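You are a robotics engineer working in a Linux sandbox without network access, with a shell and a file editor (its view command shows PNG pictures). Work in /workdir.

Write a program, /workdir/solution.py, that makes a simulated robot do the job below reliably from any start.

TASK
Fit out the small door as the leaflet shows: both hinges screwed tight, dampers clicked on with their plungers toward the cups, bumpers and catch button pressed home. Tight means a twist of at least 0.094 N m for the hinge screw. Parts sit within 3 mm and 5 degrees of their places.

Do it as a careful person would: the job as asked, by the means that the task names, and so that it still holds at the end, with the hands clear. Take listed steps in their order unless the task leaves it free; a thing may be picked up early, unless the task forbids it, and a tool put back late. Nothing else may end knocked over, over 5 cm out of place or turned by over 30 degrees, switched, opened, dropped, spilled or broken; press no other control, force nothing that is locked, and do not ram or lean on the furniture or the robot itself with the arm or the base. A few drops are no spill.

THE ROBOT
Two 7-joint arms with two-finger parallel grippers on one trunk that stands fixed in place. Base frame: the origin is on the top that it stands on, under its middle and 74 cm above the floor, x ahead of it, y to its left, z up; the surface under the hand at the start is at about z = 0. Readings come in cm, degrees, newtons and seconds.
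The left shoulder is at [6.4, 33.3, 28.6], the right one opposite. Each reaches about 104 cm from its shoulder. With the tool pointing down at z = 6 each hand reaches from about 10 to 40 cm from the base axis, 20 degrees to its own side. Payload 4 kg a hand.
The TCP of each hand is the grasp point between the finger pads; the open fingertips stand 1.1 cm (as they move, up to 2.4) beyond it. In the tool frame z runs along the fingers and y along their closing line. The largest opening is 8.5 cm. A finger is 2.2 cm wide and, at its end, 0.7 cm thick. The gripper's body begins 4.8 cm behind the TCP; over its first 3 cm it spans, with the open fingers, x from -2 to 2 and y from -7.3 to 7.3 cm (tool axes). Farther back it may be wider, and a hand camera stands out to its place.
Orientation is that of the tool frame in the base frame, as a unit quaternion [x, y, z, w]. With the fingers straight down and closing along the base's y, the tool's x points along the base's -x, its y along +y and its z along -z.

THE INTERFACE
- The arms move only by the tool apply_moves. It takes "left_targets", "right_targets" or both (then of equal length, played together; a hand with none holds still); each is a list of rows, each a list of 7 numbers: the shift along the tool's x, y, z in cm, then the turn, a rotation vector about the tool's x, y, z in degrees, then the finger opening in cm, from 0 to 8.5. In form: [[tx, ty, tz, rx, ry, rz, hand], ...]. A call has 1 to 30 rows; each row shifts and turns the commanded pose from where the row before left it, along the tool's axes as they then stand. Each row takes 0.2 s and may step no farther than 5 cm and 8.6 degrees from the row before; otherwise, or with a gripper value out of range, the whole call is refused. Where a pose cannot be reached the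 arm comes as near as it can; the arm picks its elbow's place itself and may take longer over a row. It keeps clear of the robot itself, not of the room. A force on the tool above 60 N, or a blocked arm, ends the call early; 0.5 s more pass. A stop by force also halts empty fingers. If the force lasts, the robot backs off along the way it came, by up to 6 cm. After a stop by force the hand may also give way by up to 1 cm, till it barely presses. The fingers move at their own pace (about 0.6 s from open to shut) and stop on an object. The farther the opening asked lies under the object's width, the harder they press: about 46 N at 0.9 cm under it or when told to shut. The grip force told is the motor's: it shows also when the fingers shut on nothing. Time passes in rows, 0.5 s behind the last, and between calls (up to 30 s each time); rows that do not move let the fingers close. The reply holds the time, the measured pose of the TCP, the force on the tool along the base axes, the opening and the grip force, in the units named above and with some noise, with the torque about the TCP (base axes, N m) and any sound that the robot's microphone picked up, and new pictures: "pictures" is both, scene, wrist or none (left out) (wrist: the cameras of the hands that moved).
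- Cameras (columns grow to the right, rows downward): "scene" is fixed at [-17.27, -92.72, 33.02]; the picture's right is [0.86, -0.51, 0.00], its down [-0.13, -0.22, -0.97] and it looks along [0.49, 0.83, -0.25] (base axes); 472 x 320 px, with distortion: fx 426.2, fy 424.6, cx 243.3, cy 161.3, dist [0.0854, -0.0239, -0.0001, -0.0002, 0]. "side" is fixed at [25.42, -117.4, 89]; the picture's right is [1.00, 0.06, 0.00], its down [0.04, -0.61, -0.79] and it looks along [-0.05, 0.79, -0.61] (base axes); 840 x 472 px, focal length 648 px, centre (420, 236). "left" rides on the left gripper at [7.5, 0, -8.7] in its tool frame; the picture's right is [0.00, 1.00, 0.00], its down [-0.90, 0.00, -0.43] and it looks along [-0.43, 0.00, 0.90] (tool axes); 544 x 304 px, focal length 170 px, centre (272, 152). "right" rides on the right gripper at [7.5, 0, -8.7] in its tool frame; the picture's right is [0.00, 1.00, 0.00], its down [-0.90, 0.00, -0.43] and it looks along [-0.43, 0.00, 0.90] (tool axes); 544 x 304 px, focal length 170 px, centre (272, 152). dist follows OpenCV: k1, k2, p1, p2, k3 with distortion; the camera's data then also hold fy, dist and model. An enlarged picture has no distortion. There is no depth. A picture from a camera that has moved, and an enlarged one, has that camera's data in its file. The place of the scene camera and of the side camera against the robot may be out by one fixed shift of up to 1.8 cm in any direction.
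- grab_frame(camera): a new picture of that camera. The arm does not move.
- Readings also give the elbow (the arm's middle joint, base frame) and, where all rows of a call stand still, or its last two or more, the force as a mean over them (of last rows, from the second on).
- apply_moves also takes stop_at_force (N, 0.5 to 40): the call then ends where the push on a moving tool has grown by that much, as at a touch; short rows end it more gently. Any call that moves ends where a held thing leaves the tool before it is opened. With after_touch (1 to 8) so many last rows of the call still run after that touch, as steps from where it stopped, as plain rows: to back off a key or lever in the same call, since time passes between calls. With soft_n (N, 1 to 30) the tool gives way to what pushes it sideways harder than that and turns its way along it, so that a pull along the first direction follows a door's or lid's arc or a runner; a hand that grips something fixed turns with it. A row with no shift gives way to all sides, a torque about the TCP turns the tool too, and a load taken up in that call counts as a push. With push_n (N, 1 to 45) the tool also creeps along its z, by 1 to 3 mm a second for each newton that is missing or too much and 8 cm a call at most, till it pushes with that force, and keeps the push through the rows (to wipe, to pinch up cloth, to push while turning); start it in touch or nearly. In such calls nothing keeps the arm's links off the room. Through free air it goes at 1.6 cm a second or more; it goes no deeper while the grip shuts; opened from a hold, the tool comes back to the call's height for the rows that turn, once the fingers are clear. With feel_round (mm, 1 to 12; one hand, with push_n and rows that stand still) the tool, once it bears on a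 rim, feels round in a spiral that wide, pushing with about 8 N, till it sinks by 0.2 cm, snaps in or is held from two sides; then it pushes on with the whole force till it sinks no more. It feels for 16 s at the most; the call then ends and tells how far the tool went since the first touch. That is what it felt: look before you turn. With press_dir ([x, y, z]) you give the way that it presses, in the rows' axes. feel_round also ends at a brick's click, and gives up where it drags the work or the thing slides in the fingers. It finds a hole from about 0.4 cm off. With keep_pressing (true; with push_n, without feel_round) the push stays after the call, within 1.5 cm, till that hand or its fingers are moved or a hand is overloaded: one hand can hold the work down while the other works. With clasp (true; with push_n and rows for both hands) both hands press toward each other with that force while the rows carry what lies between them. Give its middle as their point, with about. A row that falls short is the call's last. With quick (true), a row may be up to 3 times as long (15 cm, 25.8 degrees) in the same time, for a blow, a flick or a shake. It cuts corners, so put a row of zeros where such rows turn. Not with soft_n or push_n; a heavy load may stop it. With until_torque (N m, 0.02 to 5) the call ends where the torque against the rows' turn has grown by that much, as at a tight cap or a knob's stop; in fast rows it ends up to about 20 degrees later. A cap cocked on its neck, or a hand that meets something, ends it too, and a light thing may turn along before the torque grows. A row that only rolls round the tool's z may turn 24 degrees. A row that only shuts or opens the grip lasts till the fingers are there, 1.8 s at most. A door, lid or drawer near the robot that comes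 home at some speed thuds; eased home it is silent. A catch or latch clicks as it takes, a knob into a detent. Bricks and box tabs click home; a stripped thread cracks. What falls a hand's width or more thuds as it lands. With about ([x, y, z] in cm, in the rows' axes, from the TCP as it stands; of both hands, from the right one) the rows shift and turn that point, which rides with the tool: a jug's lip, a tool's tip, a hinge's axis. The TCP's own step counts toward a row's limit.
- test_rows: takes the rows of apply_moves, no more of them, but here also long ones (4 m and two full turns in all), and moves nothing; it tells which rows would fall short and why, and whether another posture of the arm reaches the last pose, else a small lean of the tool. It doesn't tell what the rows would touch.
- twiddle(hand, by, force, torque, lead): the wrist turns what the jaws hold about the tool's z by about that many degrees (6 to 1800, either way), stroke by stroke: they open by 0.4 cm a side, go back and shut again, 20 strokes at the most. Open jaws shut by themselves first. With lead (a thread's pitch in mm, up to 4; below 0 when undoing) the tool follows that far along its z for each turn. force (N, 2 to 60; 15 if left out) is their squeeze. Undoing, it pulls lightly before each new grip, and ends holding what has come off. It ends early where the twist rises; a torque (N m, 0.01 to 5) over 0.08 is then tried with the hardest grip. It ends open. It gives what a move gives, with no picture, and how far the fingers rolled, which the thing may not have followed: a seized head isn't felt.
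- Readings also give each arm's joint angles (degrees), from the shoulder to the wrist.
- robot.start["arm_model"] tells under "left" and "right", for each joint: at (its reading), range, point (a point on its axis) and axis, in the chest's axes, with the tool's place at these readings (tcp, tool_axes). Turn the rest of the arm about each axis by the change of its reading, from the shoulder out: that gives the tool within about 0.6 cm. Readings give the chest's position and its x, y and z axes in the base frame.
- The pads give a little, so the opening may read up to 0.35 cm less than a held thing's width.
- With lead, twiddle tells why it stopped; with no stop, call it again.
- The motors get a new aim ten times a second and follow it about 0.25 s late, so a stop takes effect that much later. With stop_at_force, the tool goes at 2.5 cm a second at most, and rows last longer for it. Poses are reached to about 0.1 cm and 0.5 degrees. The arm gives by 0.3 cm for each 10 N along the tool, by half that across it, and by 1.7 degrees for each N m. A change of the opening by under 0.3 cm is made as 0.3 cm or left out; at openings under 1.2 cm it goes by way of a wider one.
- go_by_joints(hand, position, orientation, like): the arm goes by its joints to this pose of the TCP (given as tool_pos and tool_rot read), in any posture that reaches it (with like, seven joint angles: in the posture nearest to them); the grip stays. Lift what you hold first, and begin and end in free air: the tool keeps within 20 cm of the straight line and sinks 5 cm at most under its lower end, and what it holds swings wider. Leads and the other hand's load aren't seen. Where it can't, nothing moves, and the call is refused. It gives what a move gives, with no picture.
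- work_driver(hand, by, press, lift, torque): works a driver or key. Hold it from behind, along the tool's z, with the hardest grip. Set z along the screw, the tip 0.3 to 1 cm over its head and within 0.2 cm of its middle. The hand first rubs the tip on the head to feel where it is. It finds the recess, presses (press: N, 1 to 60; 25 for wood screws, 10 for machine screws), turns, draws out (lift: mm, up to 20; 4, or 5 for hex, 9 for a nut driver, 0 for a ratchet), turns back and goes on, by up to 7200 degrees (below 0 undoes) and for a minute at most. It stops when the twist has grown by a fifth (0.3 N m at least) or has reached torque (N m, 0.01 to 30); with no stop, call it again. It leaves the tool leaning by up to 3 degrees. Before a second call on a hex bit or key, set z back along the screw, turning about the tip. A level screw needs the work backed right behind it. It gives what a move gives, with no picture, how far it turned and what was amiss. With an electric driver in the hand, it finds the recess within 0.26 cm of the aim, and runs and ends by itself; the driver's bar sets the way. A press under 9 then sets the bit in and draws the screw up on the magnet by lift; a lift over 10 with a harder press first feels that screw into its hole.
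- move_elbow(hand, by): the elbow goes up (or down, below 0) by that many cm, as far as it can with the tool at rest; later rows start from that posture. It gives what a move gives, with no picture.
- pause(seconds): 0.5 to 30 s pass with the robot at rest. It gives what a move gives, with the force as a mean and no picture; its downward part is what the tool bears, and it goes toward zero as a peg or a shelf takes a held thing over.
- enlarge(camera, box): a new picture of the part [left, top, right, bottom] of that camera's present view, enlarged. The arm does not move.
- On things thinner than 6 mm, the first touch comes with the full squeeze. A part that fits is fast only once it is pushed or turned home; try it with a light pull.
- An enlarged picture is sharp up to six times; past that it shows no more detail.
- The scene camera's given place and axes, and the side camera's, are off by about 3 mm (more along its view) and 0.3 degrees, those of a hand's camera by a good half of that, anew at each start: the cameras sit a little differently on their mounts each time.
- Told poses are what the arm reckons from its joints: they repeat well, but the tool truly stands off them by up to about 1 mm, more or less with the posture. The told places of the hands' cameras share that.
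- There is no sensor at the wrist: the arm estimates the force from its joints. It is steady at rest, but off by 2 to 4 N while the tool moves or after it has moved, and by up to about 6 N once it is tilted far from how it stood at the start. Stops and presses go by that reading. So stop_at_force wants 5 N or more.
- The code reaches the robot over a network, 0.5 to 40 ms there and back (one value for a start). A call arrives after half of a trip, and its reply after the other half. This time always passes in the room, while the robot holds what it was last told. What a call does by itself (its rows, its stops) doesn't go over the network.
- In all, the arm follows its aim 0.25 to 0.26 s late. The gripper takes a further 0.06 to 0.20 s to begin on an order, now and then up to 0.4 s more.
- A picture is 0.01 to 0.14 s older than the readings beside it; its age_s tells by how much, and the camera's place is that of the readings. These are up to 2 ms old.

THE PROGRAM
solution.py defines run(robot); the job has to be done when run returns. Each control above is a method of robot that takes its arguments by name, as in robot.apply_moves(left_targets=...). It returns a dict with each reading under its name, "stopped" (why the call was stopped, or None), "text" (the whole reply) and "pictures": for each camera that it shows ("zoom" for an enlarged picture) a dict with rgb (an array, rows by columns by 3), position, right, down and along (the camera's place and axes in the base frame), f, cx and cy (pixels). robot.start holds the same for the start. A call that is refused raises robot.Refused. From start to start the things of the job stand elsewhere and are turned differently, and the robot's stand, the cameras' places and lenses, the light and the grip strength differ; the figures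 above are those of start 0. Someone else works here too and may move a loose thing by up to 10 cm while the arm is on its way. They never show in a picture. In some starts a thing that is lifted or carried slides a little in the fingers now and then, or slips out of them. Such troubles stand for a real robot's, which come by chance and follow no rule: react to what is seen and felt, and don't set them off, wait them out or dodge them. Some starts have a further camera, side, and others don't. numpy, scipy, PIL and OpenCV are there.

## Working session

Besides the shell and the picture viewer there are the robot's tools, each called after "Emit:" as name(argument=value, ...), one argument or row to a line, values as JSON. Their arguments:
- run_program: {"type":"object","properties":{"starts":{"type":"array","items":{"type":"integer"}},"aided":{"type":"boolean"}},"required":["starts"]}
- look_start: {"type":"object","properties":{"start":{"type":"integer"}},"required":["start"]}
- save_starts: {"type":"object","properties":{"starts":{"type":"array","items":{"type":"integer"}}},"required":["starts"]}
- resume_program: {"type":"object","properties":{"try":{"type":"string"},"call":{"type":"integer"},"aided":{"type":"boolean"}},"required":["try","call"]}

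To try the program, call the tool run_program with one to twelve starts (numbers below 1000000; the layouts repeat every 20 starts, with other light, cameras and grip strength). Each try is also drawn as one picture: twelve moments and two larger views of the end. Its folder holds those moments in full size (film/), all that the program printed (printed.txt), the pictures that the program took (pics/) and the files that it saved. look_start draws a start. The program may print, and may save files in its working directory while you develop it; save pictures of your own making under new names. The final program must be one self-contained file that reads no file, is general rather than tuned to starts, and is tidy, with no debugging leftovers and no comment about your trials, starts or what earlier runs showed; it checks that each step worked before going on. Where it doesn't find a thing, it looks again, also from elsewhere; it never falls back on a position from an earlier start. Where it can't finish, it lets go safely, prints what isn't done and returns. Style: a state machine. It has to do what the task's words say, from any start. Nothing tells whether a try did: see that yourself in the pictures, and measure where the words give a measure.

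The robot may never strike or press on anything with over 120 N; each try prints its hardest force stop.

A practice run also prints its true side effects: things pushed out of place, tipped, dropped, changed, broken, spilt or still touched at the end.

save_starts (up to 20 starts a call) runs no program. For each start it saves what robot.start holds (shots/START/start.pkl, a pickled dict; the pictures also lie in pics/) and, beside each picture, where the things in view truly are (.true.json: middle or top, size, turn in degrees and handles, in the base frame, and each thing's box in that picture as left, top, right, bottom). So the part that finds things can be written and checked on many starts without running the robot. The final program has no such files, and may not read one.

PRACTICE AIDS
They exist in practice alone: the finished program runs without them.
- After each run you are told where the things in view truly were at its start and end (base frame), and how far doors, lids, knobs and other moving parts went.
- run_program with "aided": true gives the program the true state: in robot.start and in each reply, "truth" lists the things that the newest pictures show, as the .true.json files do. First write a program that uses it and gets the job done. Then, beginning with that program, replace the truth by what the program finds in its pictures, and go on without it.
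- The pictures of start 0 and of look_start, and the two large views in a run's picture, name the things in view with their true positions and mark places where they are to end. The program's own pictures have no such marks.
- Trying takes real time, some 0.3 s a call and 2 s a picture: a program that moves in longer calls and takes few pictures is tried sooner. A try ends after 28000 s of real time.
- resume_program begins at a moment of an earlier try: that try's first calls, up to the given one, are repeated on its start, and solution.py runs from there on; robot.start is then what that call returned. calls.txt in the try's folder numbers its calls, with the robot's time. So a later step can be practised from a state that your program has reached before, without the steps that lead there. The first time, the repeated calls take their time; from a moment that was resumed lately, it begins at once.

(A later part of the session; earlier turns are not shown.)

```bash
cd /workdir && cat src/c_shapes.py src/h_pegs.py src/f_fit.py
```

```text
# ----------------------------------------------------------------------------- shapes

def corners(xs, ys, zs):
    return np.array([[x, y, z] for x in xs for y in ys for z in zs], float)


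def ring(x, y, z, radius, count):
    """Points round a level circle, and its directions there."""
    angles = np.arange(count) * 2.0 * np.pi / count
    cos, sin, zero = np.cos(angles), np.sin(angles), np.zeros(count)
    return np.column_stack([x + radius * cos, y + radius * sin, z + zero]), np.column_stack([-sin, cos, zero])


def stretch(a, b, step):
    """Points along a straight edge, and its direction there."""
    count = max(1, round(np.linalg.norm(b - a) / step))
    return a + np.outer((np.arange(count) + 0.5) / count, b - a), np.tile(unit(b - a), (count, 1))


class Solid:
    """A shape made of boxes (xs, ys, zs) and round pieces (x, y, z, radius, higher z, radius),
    with circles (x, y, z, radius) marked on it. Its edges are sampled a step apart."""

    def __init__(self, boxes=(), rounds=(), circles=(), step=0.15):
        self.rounds, self.step = rounds, step
        self.blocks = [corners(*box) for box in boxes]
        edges = [stretch(block[i], block[i | bit], step)
                 for block in self.blocks for i in range(8) for bit in (1, 2, 4) if not i & bit]
        circles = set(circles)
        for x, y, z0, r0, z1, r1 in rounds:
            self.blocks.append(np.vstack([ring(x, y, z0, r0, 16)[0], ring(x, y, z1, r1, 16)[0]]))
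            circles |= {(x, y, z0, r0), (x, y, z1, r1)}
        edges += [ring(*circle, max(10, int(6.3 * circle[3] / step))) for circle in sorted(circles)]
        self.points, self.tangents = (np.vstack(column) for column in zip(*edges))
        faces = [np.unique(ConvexHull(block).equations.round(6), axis=0) for block in self.blocks]
        self.first_faces = np.cumsum([0] + [len(f) for f in faces[:-1]])
        self.normals, self.offsets = np.vstack(faces)[:, :3], -np.vstack(faces)[:, 3] - 0.005
        self.corners = np.vstack(self.blocks)
        self.middles = np.array([(block.max(0) + block.min(0)) / 2 for block in self.blocks])
        self.halves = np.array([np.ptp(block, axis=0) / 2 for block in self.blocks])

    def entry(self, eye, points):
        """The share of the way from an eye to each point at which the shape is met; inf if never."""
        toward = (points - eye) @ self.normals.T + 1e-12
        share = (self.offsets - self.normals @ eye) / toward
        enter = np.maximum.reduceat(np.where(toward < 0, share, -np.inf), self.first_faces, axis=1)
        leave = np.minimum.reduceat(np.where(toward > 0, share, np.inf), self.first_faces, axis=1)
        return np.where((enter < leave) & (leave > 0), enter, np.inf).min(1)

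    def edges(self, eye):
        """The edge points that an eye sees, their directions, the direction across each
        edge, and whether that leads out of the outline (1), into it (-1) or neither (0)."""
        edges = [(self.points, self.tangents)]
        for x, y, z0, r0, z1, r1 in self.rounds:
            away, slope = eye[:2] - (x, y), (r1 - r0) / (z1 - z0)
            cosine = (r0 + slope * (eye[2] - z0)) / max(np.linalg.norm(away), 1e-6)
            for sign in (-1.0, 1.0) if abs(cosine) < 1.0 else ():
                out = level(heading(away) + sign * np.degrees(np.arccos(cosine)))
                edges.append(stretch(r0 * out + (x, y, z0), r1 * out + (x, y, z1), 0.7 * self.step))
        points, tangents = (np.vstack(column) for column in zip(*edges))
        across = np.cross(tangents, unit(points - eye))
        seen = (self.entry(eye, points) > 1.0 - 0.04 / np.linalg.norm(eye)) & (np.linalg.norm(across, axis=1) > 0.3)
        points, tangents, across = points[seen], tangents[seen], unit(across[seen])
        inner, outer = (np.isfinite(self.entry(eye, points + s * 0.4 * self.step * across)) for s in (-1, 1))
        return points, tangents, across, inner.astype(float) - outer


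class Body:
    """A shape at a pose."""

    def __init__(self, solid, pose):
        self.solid, self.pose = solid, pose

    @property
    def blocks(self):
        return [self.pose.at(block) for block in self.solid.blocks]

    def hides(self, eye, points):
        return self.solid.entry(self.pose.local(eye), self.pose.local(points)) < 1.0


def span(half):
    return -half, half


def fingertip(gap):
    """How far the fingertips stand beyond the TCP at an opening."""
    return 2.4 - 5.715 + np.sqrt(5.715 ** 2 - (gap / 2.0 - 0.55) ** 2)


PAD = 1.1                 # half the width of a finger's pad
PAD_THICKNESS = 0.75


@lru_cache(maxsize=None)
def fingers(gap):
    """The pads, the links behind them and the palm, in the tool frame."""
    tip, half = fingertip(gap), gap / 2.0
    boxes = []
    for x, inner, outer, low, high in ((PAD, 0.0, PAD_THICKNESS, 0.0, 3.8), (0.8, 0.7, 1.5, 0.55, 4.0),
                                       (2.0, 0.0, 3.2, 3.7, 5.4), (2.0, 0.0, 4.7 - 0.4 * half, 5.4, tip + 7.0)):
        boxes += [(span(x), (s * (half + inner), s * (half + outer)), (tip - high, tip - low)) for s in (-1, 1)]
    return Solid(boxes + [(span(2.0), span(max(6.4, half + 3.0)), (-8.5, -5.8))], step=5.0)


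# The door: the origin is the middle of its top face, the cups lie toward -y.
DOOR_TOP = 1.9
HINGE_SEATS = np.array([[-8.5, -8.1, 0.0], [8.5, -8.1, 0.0]])       # between each hinge's screw holes
CUPS = np.array([[-8.5, -9.05, 0.0], [8.5, -9.05, 0.0]])
SCREW_HOLES = np.array([[-10.9, -8.1, 0.0], [-6.1, -8.1, 0.0], [6.1, -8.1, 0.0], [10.9, -8.1, 0.0]])
BUMPER_HOLES = np.array([[-12.5, 9.3, 0.0], [12.5, 9.3, 0.0]])
BUTTON_HOLE = np.array([0.0, 9.3, 0.0])
DOOR_HOLES = np.vstack([SCREW_HOLES, BUMPER_HOLES, BUTTON_HOLE])
HOLE_RADIUS = 0.24
DOOR = Solid([(span(15.0), span(11.3), (-DOOR_TOP, 0.0))], step=0.8)

# The boards that the parts come on, and the block with the screwdrivers: the origin is on top.
BOARD_TOP, RAIL_TOP = 2.2, 3.4
SCREW_BOARD = Solid([(span(5.5), span(8.5), (-BOARD_TOP, 0.0))], step=0.5)
HINGE_BOARD = Solid([(span(11.0), span(8.5), (-BOARD_TOP, 0.0))], step=0.5)
BLOCK_TOP = 7.0
BLOCK = Solid([(span(3.5), span(9.5), (-BLOCK_TOP, 0.0))], step=0.5)

# The leaflet: the origin is the middle of its foot; it leans back toward x.
LEAFLET = Solid([((0.0, 0.3), span(21.0), (0.0, 32.5))], step=1.0)
LEAFLET_LEAN = 35.5
LEAFLET_ZONE = Solid([((-0.5, 8.0), span(26.0), (-2.0, 33.0))], step=100.0)

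# The screwdrivers: the origin is on top of the handle; the electric one's bar lies along x.
DRIVER_TOP, DRIVER_LENGTH = 22.6, 22.0
DRIVER = Solid([(span(2.1), span(2.1), (-13.4, 0.0))], step=0.4)
HAND_DRIVER_TOP = 19.6
HAND_DRIVER = Solid(rounds=[(0.0, 0.0, -10.0, 1.2, 0.0, 1.5)], step=0.4)

# A hinge: the origin is on top of its flange, between the screw holes; x runs along its arm.
FLANGE = 0.25
FLANGE_HOLES = np.array([[0.0, -2.4, 0.0], [0.0, 2.4, 0.0]])
ARM_TOP = 1.53
HINGE = Solid([((1.45, 7.9), span(0.75), (0.2, ARM_TOP)),
               ((0.63, 1.5), (0.43, 0.58), (-0.1, 0.6)), ((0.63, 1.5), (-0.58, -0.43), (-0.1, 0.6)),
               (span(0.91), (1.55, 3.11), (-FLANGE, 0.0)), (span(0.91), (-3.11, -1.55), (-FLANGE, 0.0))],
              [(0.95, 0.0, -FLANGE, 1.85, 0.0, 1.85), (0.95, 0.0, -1.38, 1.72, -FLANGE, 1.72)],
              [(0.95, 0.0, 0.0, 1.55), (0.0, -2.4, 0.0, 0.3), (0.0, 2.4, 0.0, 0.3)], step=0.25)

# A damper: the origin is on top of its body; x runs toward the plunger.
DAMPER = Solid([(span(1.6), span(1.1), (-1.2, 0.0)), ((1.6, 2.8), span(0.7), (-0.95, -0.2)),
                (span(1.4), (0.8, 1.1), (-2.0, -1.2)), (span(1.4), (-1.1, -0.8), (-2.0, -1.2))], step=0.2)


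STEM = 0.5                # how thick the stem of a screw, bumper or button is


class Peg:
    """A screw, bumper or button. Its origin is the middle of its head, and its stem runs along -z.
    It lies at one of some tilts (rests), or stands in its board with the origin so high above it."""

    def __init__(self, name, radius, head, crown, stem, rests, stands):
        self.name, self.radius, self.head, self.rests, self.stands = name, radius, head, rests, stands
        self.top, self.tip = head / 2 + crown[0], head / 2 + stem
        self.length = self.top + self.tip
        rounds = [(0.0, 0.0, -head / 2, radius, head / 2, radius), (0.0, 0.0, head / 2, radius, self.top, crown[1])]
        self.solid = Solid(rounds=[(0.0, 0.0, -self.tip, STEM / 2, -head / 2, STEM / 2)] + rounds, step=0.1)
        self.cap = Solid(rounds=[(0.0, 0.0, -stands, STEM / 2, -head / 2, STEM / 2)] + rounds, step=0.1)

    def lying(self, place, tilt, yaw):
        """Its pose on a surface: tilted from upright, with the stem toward yaw."""
        rot = rot_z(yaw) @ rot_y(-tilt)
        return Pose(place - UP * (self.solid.corners @ rot[2]).min(), rot)


SCREW = Peg("screw", 0.45, 0.28, (0.2, 0.28), 1.3, (80.0, 180.0), 0.66)
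BUMPER = Peg("bumper", 0.6, 0.56, (0.14, 0.48), 0.9, (90.0, 67.0, 180.0), 0.48)
BUTTON = Peg("catch button", 0.9, 0.5, (0.1, 0.8), 0.9, (52.0, 90.0, 180.0), 0.45)
PEGS = (SCREW, BUMPER, BUTTON)


# ----------------------------------------------------------------------------- finding the small parts

def surroundings(image, scale):
    """The median of an image over a few cm."""
    shrink = max(1.0, scale / 5.0)
    small = cv2.resize(image, None, fx=1 / shrink, fy=1 / shrink, interpolation=cv2.INTER_AREA)
    return cv2.resize(ndimage.median_filter(small, 15), image.shape[::-1])


def unlike_ground(view, scale, grounds, known):
    """Evidence of a small part on the table or on one of the grounds (boards and door)."""
    light, warm, _ = cv2.split(np.where(view.unhidden[..., None], view.tones, np.median(view.tones[view.unhidden], axis=0)))
    filled = cv2.morphologyEx(warm, cv2.MORPH_CLOSE, disc(0.1 * scale))
    if scale > 25.0:
        evidence = ramp(blur(warm, 0.02 * scale) / np.clip(surroundings(warm, scale), 0.3, 0.9), 0.92, 0.6)
    else:
        evidence = ramp(filled / np.clip(surroundings(filled, scale), 0.38, 0.7), 0.72, 0.35)
    for ground in grounds:
        top = ground.pose.at(ground.solid.corners[1::2])
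        face = cv2.erode(np.uint8(view.cover([top])), disc(0.2 * scale)) > 0
        evidence[view.cover(ground.blocks, (0.35 if ground.solid is DOOR else 0.2) * scale)] = 0.0
        if face.any() and ground.solid is DOOR:
            evidence[face] = ramp(light - surroundings(light, scale), -0.15, -0.55)[face]
            evidence[view.cover([ground.pose.at(ring(*cup, 2.2, 16)[0]) for cup in CUPS])] = 0.0
        elif face.any():
            evidence[face] = ramp(filled / np.median(filled[face]), 0.62, 0.3)[face]
    evidence[view.cover([block for body in known for block in body.blocks], 0.15 * scale)] = 0.0
    brass = yellow(view, scale) * ~view.cover([block for body in known if body.solid is LEAFLET_ZONE for block in body.blocks])
    return np.where(brass > 0.0, np.maximum(evidence, brass), evidence) * view.unhidden


def ground_at(point, grounds):
    """The height of the surface under a point."""
    for ground in grounds:
        if np.all(np.abs(ground.pose.local(point)[:2]) < ground.solid.corners[:, :2].max(0)):
            return ground.pose.pos[2]
    return 0.0


def blobs(view, evidence, scale, grounds):
    """The points on the table or the grounds where something of a small part's size may be."""
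    count, _, stats, centres = cv2.connectedComponentsWithStats(np.uint8(blur(evidence, 0.08 * scale) > 0.3))
    points = []
    for area, centre in zip(stats[1:, cv2.CC_STAT_AREA], centres[1:]):
        for height in sorted({0.0} | {ground.pose.pos[2] for ground in grounds}, reverse=True):
            point = view.on_plane(centre, height + 0.5)
            if ground_at(point, grounds) == height and 0.2 < area / view.scale(point) ** 2 < 7.0:
                points.append(point - 0.5 * UP)
                break
    return points


def sight_of(view, point, room):
    """A view made ready for fitting a small part that rests at a point."""
    evidence = unlike_ground(view, view.scale(point), room.grounds, room.fittings)
    return Sight(view, evidence, room.fittings + [body for body in room.grounds if body.pose.pos[2] > point[2] + 0.1])


def identify(views, point, room):
    """The small part that some close views show at a point, or None."""
    sights = [sight_of(view, point, room) for view in views]
    plan = Plan(views[0], point[2] + 0.5, point, 2.4, 0.06)
    laid = plan.lay(blur(sights[0].layers[..., 2], 0.02 * views[0].scale(point)))
    brass = [yellow(view, view.scale(point)) > 0.0 for view in views]
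    readings = []
    for peg in PEGS:
        for tilt in peg.rests + ((0.0,) if point[2] == BOARD_TOP else ()):
            poses = [peg.lying(point, tilt, yaw) for yaw in range(0, 360, 12 if tilt % 180 else 360)]
            found = match(plan, laid, peg.solid if tilt else peg.cap, poses if tilt else [Pose(point + peg.stands * UP)], 0.12)
            for _, pose in found[:1] + [entry for entry in found if abs(wrap(entry[1].yaw - found[0][1].yaw)) > 70][:1]:
                part = Part(peg, pose, tilt, point[2])
                edges = [part.fit(sights[0], 0.3, 16.0)]
                twins = [part] + [Part(peg, part.pose, tilt, point[2]) for _ in sights[1:]]
                edges += [twin.fit(sight, 0.25, 5.0) for twin, sight in zip(twins[1:], sights[1:])]
                masks = [view.cover(twin.blocks) & view.unhidden for view, twin in zip(views, twins)]
                areas = [sight.layers[mask, 2].sum() / sight.view.scale(point) ** 2 for sight, mask in zip(sights, masks)]
                gold = max(is_brass[mask].sum() / (mask.sum() + 1.0) for is_brass, mask in zip(brass, masks))
                if (gold > 0.3) == (peg is BUTTON):
                    readings.append((np.mean(edges) + 0.25 * (not tilt), np.mean(areas), part))
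    largest = max([0.7] + [area for _, area, _ in readings])
    scores = [edges + 0.5 * area / largest for edges, area, _ in readings]
    best = readings[np.argmax(scores)] if scores and max(scores) > 0.6 else None
    return best[2] if best and best[1] > 0.1 else None


def fit_offered(peg, guess, views, holder):
    """The pose of a part that the other hand holds out by its stem, and how well it fits the views."""
    def place(x):
        return guess @ Pose(x[:3], from_vector((x[3], x[4], 0.0)))

    sights = [Sight(view, None, [holder]) for view in views]
    pose, _ = fit(peg.solid, place, (0.5, 0.5, 0.5, 8.0, 8.0), sights, 0.02)
    return pose, clarity(peg.solid, pose, sights)


def fit_standing(peg, pose, view):
    """How well a view shows a part standing upright near a pose."""
    sights = [Sight(view)]
    return clarity(peg.cap, fit(peg.cap, slide(pose), (0.25, 0.25, 0.1), sights)[0], sights)


# ----------------------------------------------------------------------------- fitting shapes to pictures

def ramp(values, low, high):
    """-1 at low and beyond, 1 at high and beyond."""
    return np.clip((2.0 * values - low - high) / (high - low), -1.0, 1.0).astype(np.float32)


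def blur(image, sigma):
    return cv2.GaussianBlur(image, (0, 0), max(sigma, 0.3))


def match(plan, evidence, solid, poses, band=0.0):
    """Slides a shape's outline over a plan of evidence (1: thing, -1: no thing, 0: unknown), for
    each of some poses. Gives (evidence inside less that in a band round it, in cm2, pose), best first."""
    found = []
    for pose in poses:
        inside = np.float32(plan.cover(Body(solid, pose).blocks))
        pattern = 2.0 * inside - cv2.dilate(inside, disc(band / plan.step)) if band else inside
        left, top, width, tall = cv2.boundingRect(np.uint8(pattern != 0))
        if width:
            scores = cv2.filter2D(evidence, -1, pattern[top:top + tall, left:left + width],
                                  borderType=cv2.BORDER_CONSTANT)
            _, score, _, (column, row) = cv2.minMaxLoc(scores)
            shift = plan.step * np.array([column - width // 2 - left, row - tall // 2 - top, 0.0])
            found.append((score * plan.step ** 2, pose.shifted(shift)))
    return sorted(found, key=lambda entry: -entry[0])


class Sight:
    """A view for a fit: what is evidence of the thing in it, and which bodies may hide the thing."""

    def __init__(self, view, evidence=None, hiders=(), edge_weight=1.0):
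        self.view, self.hiders, self.edge_weight = view, [*view.hand, *hiders], edge_weight
        self.faint = 0.04 if evidence is None else 0.1      # the contrast at which an edge counts half
        self.layers = np.dstack([view.tones[..., :2], view.tones[..., 0] * 0.0 if evidence is None else evidence])

    def probe(self, solid, pose, reach, pitch):
        """The shape's edge points, the directions across them, and how much the
        picture looks like an edge when each is shifted across, by pitch after pitch up to reach."""
        view, eye = self.view, self.view.camera.pos
        points, tangents, across, side = solid.edges(pose.local(eye))
        world, outward = pose.at(points), across @ pose.rot.T
        pixels = view.pixels(world)
        seen = np.all((pixels > 2) & (pixels < np.array(view.rgb.shape[1::-1]) - 3), axis=1)
        for body in self.hiders:
            for offset in (-0.05, 0.05):
                seen &= ~body.hides(eye, world + offset * outward)
        shifts = pitch * np.arange(-int(reach / pitch) - 1, int(reach / pitch) + 2)
        table = np.full((len(points), len(shifts)), 0.25, np.float32)      # what a hidden edge counts
        if not seen.any():
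            return points, outward, table
        world, pixels = world[seen], pixels[seen]
        normal = (view.pixels(world + 0.01 * outward[seen]) - pixels) / 0.01
        along = (view.pixels(world + 0.01 * tangents[seen] @ pose.rot.T) - pixels) / 0.01
        lines = pixels[:, None] + normal[:, None] * shifts[:, None]
        profiles = sum(cv2.remap(self.layers, np.float32(lines + s * solid.step * along[:, None]), None,
                                 cv2.INTER_LINEAR, borderMode=cv2.BORDER_REPLICATE) for s in (-0.4, -0.13, 0.13, 0.4)) / 4
        sigma = max(0.9 / view.scale(world[0]), 0.018) / pitch
        slopes = 2.5 * sigma * ndimage.gaussian_filter1d(profiles[..., :2], sigma, axis=1, order=1)
        strength = slopes[..., 0] ** 2 + slopes[..., 1] ** 2
        peak = ndimage.maximum_filter1d(strength, 2 * int(2.5 * sigma) + 1, axis=1)
        edge = (strength / (peak + 1e-9)) ** 2 * strength / (strength + self.faint ** 2)
        wide = max(sigma, 0.05 / pitch, 0.2 * reach / pitch)
        step = -1.25 * wide * ndimage.gaussian_filter1d(profiles[..., 2], wide, axis=1, order=1)
        table[seen] = self.edge_weight * edge + side[seen, None] * step
        return points, outward, table


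def fit(solid, place, spread, sights, pull=0.0):
    """The pose place(x) at which a shape's edges lie best on those in the pictures, and how well they do.
    Each x is sought within its spread round 0, to which it is drawn by pull."""
    spread, chance = np.array(spread, float), np.random.default_rng(0)
    x, score = np.zeros(len(spread)), 0.0
    for share in (1.0, 0.4, 0.2, 0.08):
        pose = place(x)
        moved = [place(x + 0.01 * share * spread * one) for one in np.eye(len(x))]
        sweep = np.sqrt(sum(np.max(np.sum((m.at(solid.corners) - pose.at(solid.corners)) ** 2, 1)) for m in moved)) / 0.01
        pitch = max(0.7 / max(sight.view.scale(pose.pos) for sight in sights), 0.012, sweep / 70)
        reach = sweep + 8 * pitch
        points, outward, table = (np.vstack(column) for column in
                                  zip(*(sight.probe(solid, pose, reach, pitch) for sight in sights)))
        if np.count_nonzero(np.ptp(table, axis=1)) < 8:
            return pose, 0.0
        gains = np.array([np.sum((m.at(points) - pose.at(points)) * outward, 1) for m in moved]) / (0.01 * pitch)
        middle, rows = table.shape[1] // 2, table.shape[1] * np.arange(len(points))
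        best, width = np.zeros(len(x)), np.full(len(x), 0.55)
        for count in (150 * len(x), 200, 150, 100):
            smooth = ndimage.gaussian_filter1d(table, max(0.5, 0.12 * np.median(np.abs(gains.T) @ width)), axis=1).ravel()
            trials = np.clip(best + width * chance.standard_normal((count, len(x))), -1.0, 1.0)
            trials[0] = best
            where = np.clip(trials @ gains + middle, 0, 2 * middle - 1.001)
            index, part = where.astype(int) + rows, where % 1.0
            scores = np.mean(smooth[index] * (1 - part) + smooth[index + 1] * part, axis=1)
            order = np.argsort(pull * np.sum((x / spread + share * trials) ** 2, 1) - scores)
            best, width, score = trials[order[:3]].mean(0), 0.3 * width + 0.5 * trials[order[:12]].std(0), scores[order[0]]
        x = x + share * spread * best
    return place(x), float(score)


CLEAR = 0.26              # the clarity from which on a shape is taken to be there


def clarity(solid, pose, sights):
    """How much more the pictures look like edges at a shape's visible edges than beside them."""
    table = np.vstack([sight.probe(solid, pose, 0.35, 0.015)[2] for sight in sights])
    table = ndimage.maximum_filter1d(table[np.ptp(table, axis=1) > 0], 5, axis=1)
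    return float(table[:, table.shape[1] // 2].mean() - table.mean()) if len(table) > 15 else 0.0


def slide(pose):
    """Poses shifted by x[0], x[1] and turned by x[2] on the level."""
    return lambda x: pose.nudged((x[0], x[1], 0.0), (0.0, 0.0, x[2]))


def fit_held(solid, grasp, views, spread, touch=None):
    """The tool's pose in the frame of a thing that it holds, and how well that fits the views. The thing
    may have shifted and turned between the pads; at the tool pose touch, its lowest point lay on the door."""
    hold = grasp.tool.inverse()
    pivot = hold.at(grasp.point)

    def place(x):
        rot = from_vector(x[3:])
        pose = Pose(pivot + x[:3] + rot @ (hold.pos - pivot), rot @ hold.rot)
        if touch is not None:
            pose = pose.shifted((DOOR_TOP - (touch @ pose).at(solid.corners)[:, 2].min()) * UP @ touch.rot)
        return pose

    sights = [Sight(view.of_load()) for view in views]
    pose, _ = fit(solid, place, spread, sights, 0.01)
    return pose.inverse(), clarity(solid, pose, sights)
```

```bash
cd /workdir && cat src/d_eye.py tools/dbg.py; cat tools/rs tools/mk tools/e14.py; cat /tmp/h1.py; cat tools/lv.py
```

```text
# ----------------------------------------------------------------------------- the hand and its camera

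CAMERA = Pose([7.5, 0.0, -8.7], np.array([[0.0, 1.0, 0.0], [-0.9027, 0.0, -0.4303], [-0.4303, 0.0, 0.9027]]).T)


class View:
    """A picture of a hand's camera."""

    def __init__(self, picture, mount, white, gap, load):
        self.rgb, self.white = np.float32(picture["rgb"]), white
        self.told = Pose(picture["position"], np.column_stack([picture[k] for k in ("right", "down", "along")]))
        self.camera = self.told @ mount
        self.tool = self.told @ CAMERA.inverse()
        self.f = picture["f"]
        self.centre = np.array([picture["cx"], picture["cy"]]) - 0.5
        self.gap, self.load = gap, load

    def of_load(self):
        """The same view in the tool frame, for a look at what the hand holds."""
        view = copy(self)
        view.__dict__.pop("unhidden", None)
        view.camera, view.tool, view.load = self.tool.inverse() @ self.camera, Pose(np.zeros(3)), None
        return view

    def balanced(self, white):
        """The same view with another colour taken for white."""
        self.white = white
        self.__dict__.pop("tones", None)
        return self

    def pixels(self, points):
        local = self.camera.local(points)
        return self.centre + self.f * local[..., :2] / np.maximum(local[..., 2:], 1e-3)

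    def rays(self, pixels):
        flat = (np.asarray(pixels, float) - self.centre) / self.f
        return np.concatenate([flat, np.ones(flat.shape[:-1] + (1,))], -1) @ self.camera.rot.T

    def on_plane(self, pixels, height):
        rays = self.rays(pixels)
        return self.camera.pos + rays * (height - self.camera.pos[2]) / rays[..., 2:]

    def scale(self, point):
        """Pixels to a cm at a point."""
        return self.f / self.camera.local(point)[2]

    def cover(self, blocks, grow=0):
        """Where convex blocks appear in the picture."""
        mask = np.zeros(self.rgb.shape[:2], np.uint8)
        for block in blocks:
            hull = cv2.convexHull(np.clip(self.pixels(block) * 16, -3e5, 3e5).astype(np.int32))
            cv2.fillConvexPoly(mask, hull, 1, shift=4)
        return cv2.dilate(mask, disc(grow)) > 0 if grow else mask > 0

    @property
    def hand(self):
        """The hand's own fingers and its load."""
        load = [Body(self.load.solid, self.tool @ self.load.pose)] if self.load else []
        return [Body(fingers(round(self.gap, 1)), self.tool)] + load

    @cached_property
    def unhidden(self):
        """Where the hand is not in the way."""
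        return ~self.cover([block for body in self.hand for block in body.blocks], int(0.012 * self.f))

    @cached_property
    def tones(self):
        """Logarithms of the brightness, of red against blue, and of green against both."""
        red, green, blue = cv2.split(np.log(cv2.GaussianBlur(self.rgb, (0, 0), 0.6) + 5.0))
        return cv2.merge([(red + green + blue) / 3.0, red - blue - self.white[0],
                          green - (red + blue) / 2.0 - self.white[1]])


def disc(radius):
    size = 2 * int(round(radius)) + 1
    return cv2.getStructuringElement(cv2.MORPH_ELLIPSE, (size, size))


class Plan:
    """A view laid onto a level plane: columns run along the base's x, rows along its y."""

    def __init__(self, view, height, centre, reach, step):
        self.view, self.height, self.step = view, height, step
        reach = np.broadcast_to(reach, 2)
        self.corner = np.asarray(centre, float)[:2] - reach
        columns, rows = (2 * reach / step).astype(int) + 1
        rot, offset = view.camera.rot, np.r_[self.corner, height] - view.camera.pos
        lens = np.array([[view.f, 0, view.centre[0]], [0, view.f, view.centre[1]], [0, 0, 1]])
        self.warp = lens @ np.column_stack([step * rot[0], step * rot[1], offset @ rot])
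        self.size = (int(columns), int(rows))
        self.rgb = self.lay(view.rgb, cv2.BORDER_REPLICATE)
        depth = np.add.outer(self.warp[2, 1] * np.arange(rows), self.warp[2, 0] * np.arange(columns))
        self.seen = (self.lay(view.unhidden.astype(np.float32)) > 0.99) & (depth + self.warp[2, 2] > 0)

    def lay(self, image, border=cv2.BORDER_CONSTANT):
        flags = cv2.INTER_LINEAR | cv2.WARP_INVERSE_MAP
        return cv2.warpPerspective(image, self.warp, self.size, flags=flags, borderMode=border)

    def cover(self, blocks):
        """Where convex blocks appear in the plan."""
        mask = np.zeros(self.size[::-1], np.uint8)
        for block in blocks:
            eye = self.view.camera.pos
            flat = eye[:2] + (block[:, :2] - eye[:2]) * (eye[2] - self.height) / np.maximum(eye[2] - block[:, 2:], 0.5)
            hull = cv2.convexHull(np.int32((flat - self.corner) / self.step * 16))
            cv2.fillConvexPoly(mask, hull, 1, shift=4)
        return mask > 0

    def point(self, column, row):
        return np.r_[self.corner + self.step * np.array([column, row]), self.height]


def piece_together(tiles, axis):
    """Joins pictures along an axis, with their exposures evened out."""
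    for k in range(1, len(tiles)):
        ours, theirs = np.take(tiles[k], 1, axis), np.take(tiles[k - 1], -2, axis)
        tiles[k] = tiles[k] * np.float32(np.median((theirs + 1.0) / (ours + 1.0)))
    return np.concatenate(tiles, axis)


class Eye:
    """A hand's camera, with the error of its mount and its colour cast once they are known."""

    SIZE = np.array([544.0, 304.0])

    def __init__(self, arm):
        self.arm = arm
        self.focal = arm.robot.start["pictures"][arm.name]["f"]
        self.mount, self.white = Pose(np.zeros(3)), np.zeros(2, np.float32)

    @staticmethod
    def station(point, distance, rot, above=15.0):
        """The tool pose that sees a point from a distance, so many degrees above the picture's middle."""
        ray = rot @ CAMERA.rot @ rot_x(above)[:, 2]
        return Pose(np.asarray(point) - distance * ray - rot @ CAMERA.pos, rot)

    def look(self, points, margin=0.0, density=0.0):
        """A view enlarged to hold some points and a margin; it is pieced together where it takes
        several pictures to give so many pixels to a cm."""
        local = (self.arm.pose @ CAMERA @ self.mount).local(np.atleast_2d(points))
        depth = np.maximum(local[:, 2:], 1.0)
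        pixels = self.SIZE / 2 + self.focal * local[:, :2] / depth
        low = np.clip((pixels - self.focal * margin / depth).min(0), 0, self.SIZE - 2)
        high = np.clip((pixels + self.focal * margin / depth).max(0), low + 1, self.SIZE)
        zoom = np.clip(max(np.min(self.SIZE / (high - low)), density * np.median(depth) / self.focal), 1.01, 6.0)
        tiles = np.clip(np.ceil((high - low) * zoom / self.SIZE - 0.1), 1, np.floor(zoom)).astype(int)
        tile = self.SIZE / zoom
        low = np.clip((low + high - tiles * tile) / 2, 0, self.SIZE - tiles * tile)
        first, rows = None, []
        for row in range(tiles[1]):
            rows.append([])
            for column in range(tiles[0]):
                corner = low + tile * (column, row)
                box = [float(v) for v in (*corner, *np.minimum(corner + tile, self.SIZE))]
                picture = self.arm.robot.enlarge(camera=self.arm.name, box=box)["pictures"]["zoom"]
                first = first or picture
                scale = first["f"] / picture["f"]
                shift = [first[k] - scale * picture[k] for k in ("cx", "cy")] - self.SIZE * (column, row)
                warp = np.column_stack([scale * np.eye(2), shift])
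                rows[-1].append(cv2.warpAffine(np.float32(picture["rgb"]), warp, (544, 304),
                                               borderMode=cv2.BORDER_REPLICATE))
        return View({**first, "rgb": piece_together([piece_together(row, 1) for row in rows], 0)},
                    self.mount, self.white, self.arm.gap, self.arm.load)


import pickle, time, io, os, traceback
np.set_printoptions(precision=2, suppress=True, linewidth=170)
_log = open('log.txt','w')
def log(*a):
    print(f'[{CLOCK[0]} {CLOCK[1]:.0f}s]', *a, file=_log, flush=True)
CLOCK = [0, 0.0]; TRUTH = []
class Counted:
    def __init__(s, robot): s._r, s.start, s.Refused = robot, robot.start, robot.Refused
    def __getattr__(s, name):
        def call(**k):
            try: r = getattr(s._r, name)(**k)
            except s._r.Refused as e:
                CLOCK[0] += 1; log('  REFUSED', name, str(e)[:160]); raise
            CLOCK[0] += 1; CLOCK[1] = r.get('t', CLOCK[1]) or CLOCK[1]
            if r.get('truth'): TRUTH[:] = r['truth']
            if r.get('stopped'): log('   stopped', name, r['stopped'])
            for l in r['text'].split('\n'):
                if l.startswith('heard'): log('  ', l)
            return r
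        return call
def save(name, pic):
    cv2.imwrite(name+'.png', pic['rgb'][..., ::-1])
def fixed_zoom(robot, cam, P, k, name):
    pic = robot.start['pictures'].get(cam) or robot.grab_frame(camera=cam)['pictures'][cam]
    H, W = pic['rgb'].shape[:2]
    d = np.asarray(P, float) - pic['position']; z = d @ pic['along']
    u, v = pic['cx'] + pic['f']*(d @ pic['right'])/z, pic['cy'] + pic['f']*(d @ pic['down'])/z
    w, h = W/k, H/k
    l = float(np.clip(u-w/2, 0, W-w)); t = float(np.clip(v-h/2, 0, H-h))
    save(name, robot.enlarge(camera=cam, box=[l, t, l+w, t+h])['pictures']['zoom'])
def keep(name, view):
    cv2.imwrite(name+'.png', np.clip(view.rgb[..., ::-1]+0.5,0,255).astype(np.uint8)); pickle.dump({k: v for k, v in view.__dict__.items() if k in ('f','centre','gap','white')} | dict(told=(view.told.pos, view.told.rot), camera=(view.camera.pos, view.camera.rot), tool=(view.tool.pos, view.tool.rot), load=view.load and (_names()[id(view.load.solid)], view.load.pose.pos, view.load.pose.rot)), open(name+'.pkl', 'wb'))
def say(A, tag):
    r = A.reply; extra = [l for l in r['text'].split('\n') if not any(l.startswith(k) for k in ('t:', 'chest', 'left_', 'right_', 'left joints', 'right joints', 'truth'))]
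    log(tag, A.pose.pos, 'F', A.force, 'gap', A.gap, [e[:110] for e in extra] or '')

# checkpoints: constants and classes are stored by name
_G = globals()
def _names():
    return {id(v): k for k, v in _G.items() if isinstance(v, (Solid, Peg, type)) and getattr(v, '__module__', '') == _G['__name__']} | {id(getattr(p, a)): f'{n}.{a}' for n, p in (('SCREW', SCREW), ('BUMPER', BUMPER), ('BUTTON', BUTTON)) for a in ('solid', 'cap')}
def checkpoint(B, name):
    names = _names()
    class P(pickle.Pickler):
        def persistent_id(s, o): return 'robot' if isinstance(o, Counted) else names.get(id(o))
        def reducer_override(s, o):
            if isinstance(o, State): return (getattr, (State, o.name))
            if type(o).__module__ == _G['__name__'] and not isinstance(o, type): return (object.__new__, (type(o),), o.__dict__)
            return NotImplemented
    for h in B.hands: h.reply = {k: v for k, v in h.reply.items() if k != 'pictures'}
    with open(f'ck_{name}.pkl', 'wb') as f: P(f).dump((B, list(CLOCK)))
def restore(robot, path):
    class U(pickle.Unpickler):
        def persistent_load(s, k): return robot if k == 'robot' else eval(k, _G)
    B, CLOCK[:] = U(open(path, 'rb')).load()
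    return B

_wr = Arm.would_reach
def _would(self, poses):
    some = [poses[round(k)] for k in np.linspace(0, len(poses) - 1, min(len(poses), 30))]
    t = self.robot.test_rows(**{f"{self.name}_targets": self.rows(some)})["text"]
    if 'short' in t: log('  SHORT', self.goal.pos, '->', poses[-1].pos, *lean_and_yaw(poses[-1].rot), self.joints, len(poses), t[:200])
    return 'short' not in t
Arm.would_reach = _would
_wt = Hand.way_to
def _way(self, goal):
    t=time.process_time(); p=_wt(self, goal); t=time.process_time()-t
    if p is None or t>1.5: log('  way', self.name, self.goal.pos, '->', goal.pos, lean_and_yaw(goal.rot)[0], round(lean_and_yaw(goal.rot)[1]), p and len(p), f'{t:.1f}s')
    return p
Hand.way_to = _way
_pl = Arm.play
def _play(self, poses, **o):
    g0 = self.goal
    ok = _pl(self, poses, **o)
    if not ok and not o: log('  HELD', self.name, g0.pos, '->', poses[-1].pos, 'at', self.pose.pos, np.array(self.off(poses[-1])), self.reply['stopped'], self.joints, self.force)
    return ok
Arm.play = _play
_lk = Eye.look
def _look(self, *a, **k):
    v = _lk(self, *a, **k); v.name = f'v{CLOCK[0]:04d}'; keep(v.name, v); return v
Eye.look = _look

def _short(x):
    if isinstance(x, Pose): return f'{x.pos}y{x.yaw:.1f}t{np.linalg.norm(swing(UP, x.rot[:,2])):.1f}'
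    if isinstance(x, (float, np.floating)): return f'{x:.2f}'
    if isinstance(x, (tuple, list)): return '(' + ' '.join(_short(y) for y in x) + ')'
    if isinstance(x, Part): return f'{x.name}{x.tilt:.0f}@{_short(x.pose)}'
    if isinstance(x, Loose): return f'{x.name}@{_short(x.pose)}'
    if isinstance(x, Hand): return x.name
    if isinstance(x, Place): return x.label
    if isinstance(x, View): return getattr(x, 'name', 'view')
    if isinstance(x, Grasp): return f"{'FPM'[x.use]}w{x.width:.1f}c{x.cost:.1f}"
    if isinstance(x, (np.ndarray, bool, np.bool_, int, str, type(None))): return str(x)
    return '.'
def trace(owner, name, args=True, pre=False):
    f = owner[name] if isinstance(owner, dict) else getattr(owner, name)
    def g(*a, **k):
        shown = _short(a[0 if isinstance(owner, dict) or owner is Arm or issubclass(owner, Loose) else 1:]) if args else ''
        if pre: log(' >', name, shown)
        r = f(*a, **k)
        if not pre: log(' =', name, shown, '->', _short(r))
        return r
    if isinstance(owner, dict): owner[name] = g
    else: setattr(owner, name, g)
def true_near(p, reach=4.0):
    t = [t for t in TRUTH if 'size' in t and np.linalg.norm(np.array(t['centre']) - p) < reach and 'door' not in t['name']]
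    return '; '.join(f"{x['name'][:9]} {x['centre']} {x['yaw']} {x['tilt']}" for x in t)
for _c in (Hinge, Damper, Part, Driver): trace(_c, 'refit')
for _n in ('fit_seated_hinge', 'fit_offered', 'fit_standing', 'fit_door', 'identify'): trace(_G, _n)
trace(_G, 'find_hinges', False); trace(_G, 'find_dampers', False); trace(_G, 'fit_hinge')
trace(Arm, 'press')
_fh = fit_held
def fit_held(solid, grasp, views, spread, touch=None):
    tool, score = _fh(solid, grasp, views, spread, touch)
    a, b = grasp.tool.inverse(), tool.inverse()
    log(' = held', _short(views), 'shift', b.at(grasp.point) - a.at(grasp.point), 'turn', to_vector(b.rot @ a.rot.T), f'score {score:.2f}')
    pickle.dump(dict(solid=_names()[id(solid)], tool=(grasp.tool.pos, grasp.tool.rot), point=grasp.point, views=[v.name for v in views], spread=spread, touch=touch and (touch.pos, touch.rot), out=(tool.pos, tool.rot)), open(f'held{CLOCK[0]:04d}.pkl', 'wb'))
    return tool, score
_pk = Handler.pick
def _pick(self, hand, thing, grasp):
    p = thing.pose @ grasp.tool
    log(' > pick', _short((hand, thing, grasp)), 'lean', lean_and_yaw(p.rot)[0].round(), 'yaw', round(lean_and_yaw(p.rot)[1]), 'spare', hand.access([p], grasp.opening, thing.ground, [thing]))
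    _pk(self, hand, thing, grasp); log('   lifted gap', hand.gap)
Handler.pick = _pick
_fl = Arm.feel; STEPS = []
def _feel(self, pose, beyond, *a, **k):
    STEPS.clear(); r = _fl(self, pose, beyond, *a, **k)
    log('   feel', self.name, pose.pos, '->', _short(r), '| ' + ' '.join(STEPS[-5:]))
    return r
Arm.feel = _feel
_pl2 = Arm.play
def _play2(self, poses, **o):
    ok = _pl2(self, poses, **o); e = (self.pose.pos - poses[-1].pos) * 100
    STEPS.append(f'({e[0]:.0f},{e[1]:.0f},{e[2]:.0f};{self.force[2]:.0f})')
    if o.get('push_n'): log('   push', o['push_n'], self.pose.pos, self.force)
    return ok
Arm.play = _play2
_gr = Arm.grip
def _grip(self, opening):
    g = _gr(self, opening)
    if opening == 0: log('   grip', self.name, g, self.force)
    return g
Arm.grip = _grip
_st = Job.step
STOP = [lambda job, state: False]
def _step(self, state):
    if state is State.CHOOSE: checkpoint(self, f'{CLOCK[0]:04d}')
    else: log('STATE', state.name, self.place and self.place.label, f'cpu {time.process_time():.0f}')
    if STOP[0](self, state): return State.END
    return _st(self, state)
Job.step = _step
_rc = Job.recover
def _recover(self, state, trouble):
    log('TROUBLE', trouble); return _rc(self, state, trouble)
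Job.recover = _recover
def resumed(robot, path):
    robot = Counted(robot); now = robot.start; job = restore(robot, path)
    for h in job.hands: h.reply = now if f'{h.name}_tool_pos' in now else h.reply
    return job
#!/bin/sh
# rs RUN CALL [stop expression] : builds a solution that goes on from a checkpoint
cd /workdir
cat > /tmp/rs.py <<F
def run(robot):
    job = resumed(robot, '/workdir/runs/$1/ck_$(printf %04d $2).pkl'); job.failures.clear()
    STOP[0] = lambda job, state: ${3:-sum(job.failures.values()) >= 3}
    job.run(State.CHOOSE)
F
tools/mk /tmp/rs.py
#!/bin/sh
cd /workdir; cat src/[a-z]_*.py tools/dbg.py "$@" > solution.py; python3 -m pyflakes solution.py 2>/dev/null | grep -v "imported but\|redefinition" | head; python3 -c "import ast;ast.parse(open('/workdir/solution.py').read())"
def run(robot):
    STOP[0] = lambda job, state: sum(job.failures.values()) >= 3
    Job(Counted(robot)).run()
exec(open('/workdir/tools/lv.py').read())
import os
def V(d,n):
    v=load(f'{d}/{n}.pkl'); v.rgb=np.float32(v.rgb); return v
def held(f):
    h=pickle.load(open(f,'rb')); d=os.path.dirname(f)
    g=Grasp(np.eye(3),h['point'],0,0,1,0); g.tool=Pose(*h['tool'])
    return eval(h['solid']),g,[V(d,n) for n in h['views']],h['spread'],h['touch'] and Pose(*h['touch']),Pose(*h['out'])
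def fitw(im,w=540):
    return cv2.resize(im,None,fx=w/im.shape[1],fy=w/im.shape[1],interpolation=cv2.INTER_AREA)
import pickle, numpy as np, cv2, glob, sys
exec(''.join(open(f).read() for f in sorted(glob.glob('/workdir/src/[a-h]_*.py'))))
np.set_printoptions(precision=2, suppress=True, linewidth=160)
def load(f):
    d = pickle.load(open(f,'rb')); v = View.__new__(View); v.white=np.zeros(2,np.float32); v.load=None; v.__dict__.update(d)
    if isinstance(v.load,tuple): v.load=Body(eval(v.load[0]),Pose(*v.load[1:]))
    for k in ('told','camera','tool'): setattr(v,k,Pose(*d[k]))
    if not hasattr(v,'rgb'): v.rgb = cv2.imread(f[:-4]+'.png')[...,::-1].copy()
    return v
def tri(*obs):
    A=np.zeros((3,3)); b=np.zeros(3)
    for v,p in obs:
        r=unit(v.rays(np.array(p,float))); M=np.eye(3)-np.outer(r,r); A+=M; b+=M@v.camera.pos
    return np.linalg.solve(A,b)
def data(n):
    d = glob.glob(f'/workdir/runs/01[5-7]_start{n+20}')[0]; o = pickle.load(open(d+'/out.pkl','rb'))
    T = o['truth']
    sys.path.insert(0,'/workdir/tools'); import os; os.chdir('/workdir'); from truth import things
    for t in things(n):
        if not any(x['name']==t['name'] and np.linalg.norm(np.array(x['centre'])-t['centre'])<0.5 for x in T): T.append(t)
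    whites={}
    def white(arm):
        if arm not in whites:
            v=load(f'{d}/c{arm[0].upper()}0.pkl'); v.rgb=v.rgb.astype(np.float32); dd=Pose(o[arm][2],rot_z(o[arm][3]))
            whites[arm]=np.median(v.tones[v.cover([dd.at(corners((-13,13),(-5,8),(0,)))])&v.unhidden],0)[1:]
        return whites[arm]
    def view(name):
        v = load(f'{d}/{name}.pkl'); arm = 'right' if name[0]=='R' or name[:2]=='cR' else 'left'
        if arm in o: v.camera = v.told @ Pose(*o[arm][:2])
        v.rgb = v.rgb.astype(np.float32); v.white=white(arm)
        return v
    return o, (lambda name: [t for t in T if t['name'].startswith(name) and 'size' in t]), view
def mont(ims, cols, out='/workdir/view/a.png'):
    ims=[np.clip(i if i.ndim==3 else np.dstack([i]*3),0,255).astype(np.uint8) for i in ims]
    h=max(i.shape[0] for i in ims); w=max(i.shape[1] for i in ims)
    ims=[np.pad(i,((0,h-i.shape[0]+2),(0,w-i.shape[1]+2),(0,0))) for i in ims]
    while len(ims)%cols: ims.append(np.zeros_like(ims[0]))
    cv2.imwrite(out,np.vstack([np.hstack(ims[i:i+cols]) for i in range(0,len(ims),cols)])[...,::-1])
def label(im, s):
    im=np.ascontiguousarray(np.clip(im if im.ndim==3 else np.dstack([im]*3),0,255).astype(np.uint8)); cv2.putText(im,str(s),(2,12),0,0.42,(255,255,0),1,cv2.LINE_AA); return im
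def draw(view, bodies, around=None, size=None, scale=3, base=None):
    im = np.clip(view.rgb if base is None else np.dstack([base*100+128]*3),0,255)
    if around is None: lo=np.zeros(2,int); hi=np.array(im.shape[1::-1])
    else:
        c=view.pixels(np.array(around,float)); r=size*view.scale(np.array(around,float)); lo=np.round(c-r).astype(int); hi=np.round(c+r).astype(int)
        scale = scale/(hi[0]-lo[0]) if scale>20 else scale
    M=np.array([[scale,0,-lo[0]*scale],[0,scale,-lo[1]*scale]],float)
    out=cv2.warpAffine(im,M,tuple(np.round((hi-lo)*scale).astype(int)),flags=cv2.INTER_CUBIC).clip(0,255).astype(np.uint8)
    for b,col in zip(bodies,[(0,255,0),(255,0,0),(0,200,255),(255,0,255)]*9):
        p=b.solid.edges(b.pose.local(view.camera.pos))[0]
        for q in (view.pixels(b.pose.at(p))-lo)*scale: cv2.circle(out,tuple(np.round(np.clip(q,-9999,9999)*8).astype(int)),5,col,-1,cv2.LINE_AA,3)
    return out
def hinge_truth(t):
    rot = rot_z(t['yaw']-90) @ rot_y(t['tilt'])
    return Pose(np.array(t['centre']) - rot @ [3.45,0,0.12], rot)
def P(t,z,dy=0): return Pose([*t['centre'][:2],z],rot_z(t['yaw']+dy))
def scene(n):
    o,T,view=data(n); door=Body(DOOR,P(T('small door')[0],1.9))
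    v=view('R4'); e=find_driver(v,DRIVER,DRIVER_TOP,green,(38,-30),25); h=find_driver(v,HAND_DRIVER,HAND_DRIVER_TOP,orange,(38,-30),25)
    if h is None: h=Pose(np.r_[T('cross')[0]['centre'][:2],19.6])
    b=find_block([v,view('R1')],e,h); sb=Body(SCREW_BOARD,find_board(view('R1'),SCREW_BOARD,(25,-28),30,[door]))
    col=Solid(rounds=[(0,0,0,4.9,30,4.9)],step=5)
    known=[Body(BLOCK,b),Body(DRIVER,e),Body(HAND_DRIVER,h),Body(col,Pose([6.4,-33.3,0]))]
    return o,T,view,[door,sb],known
```

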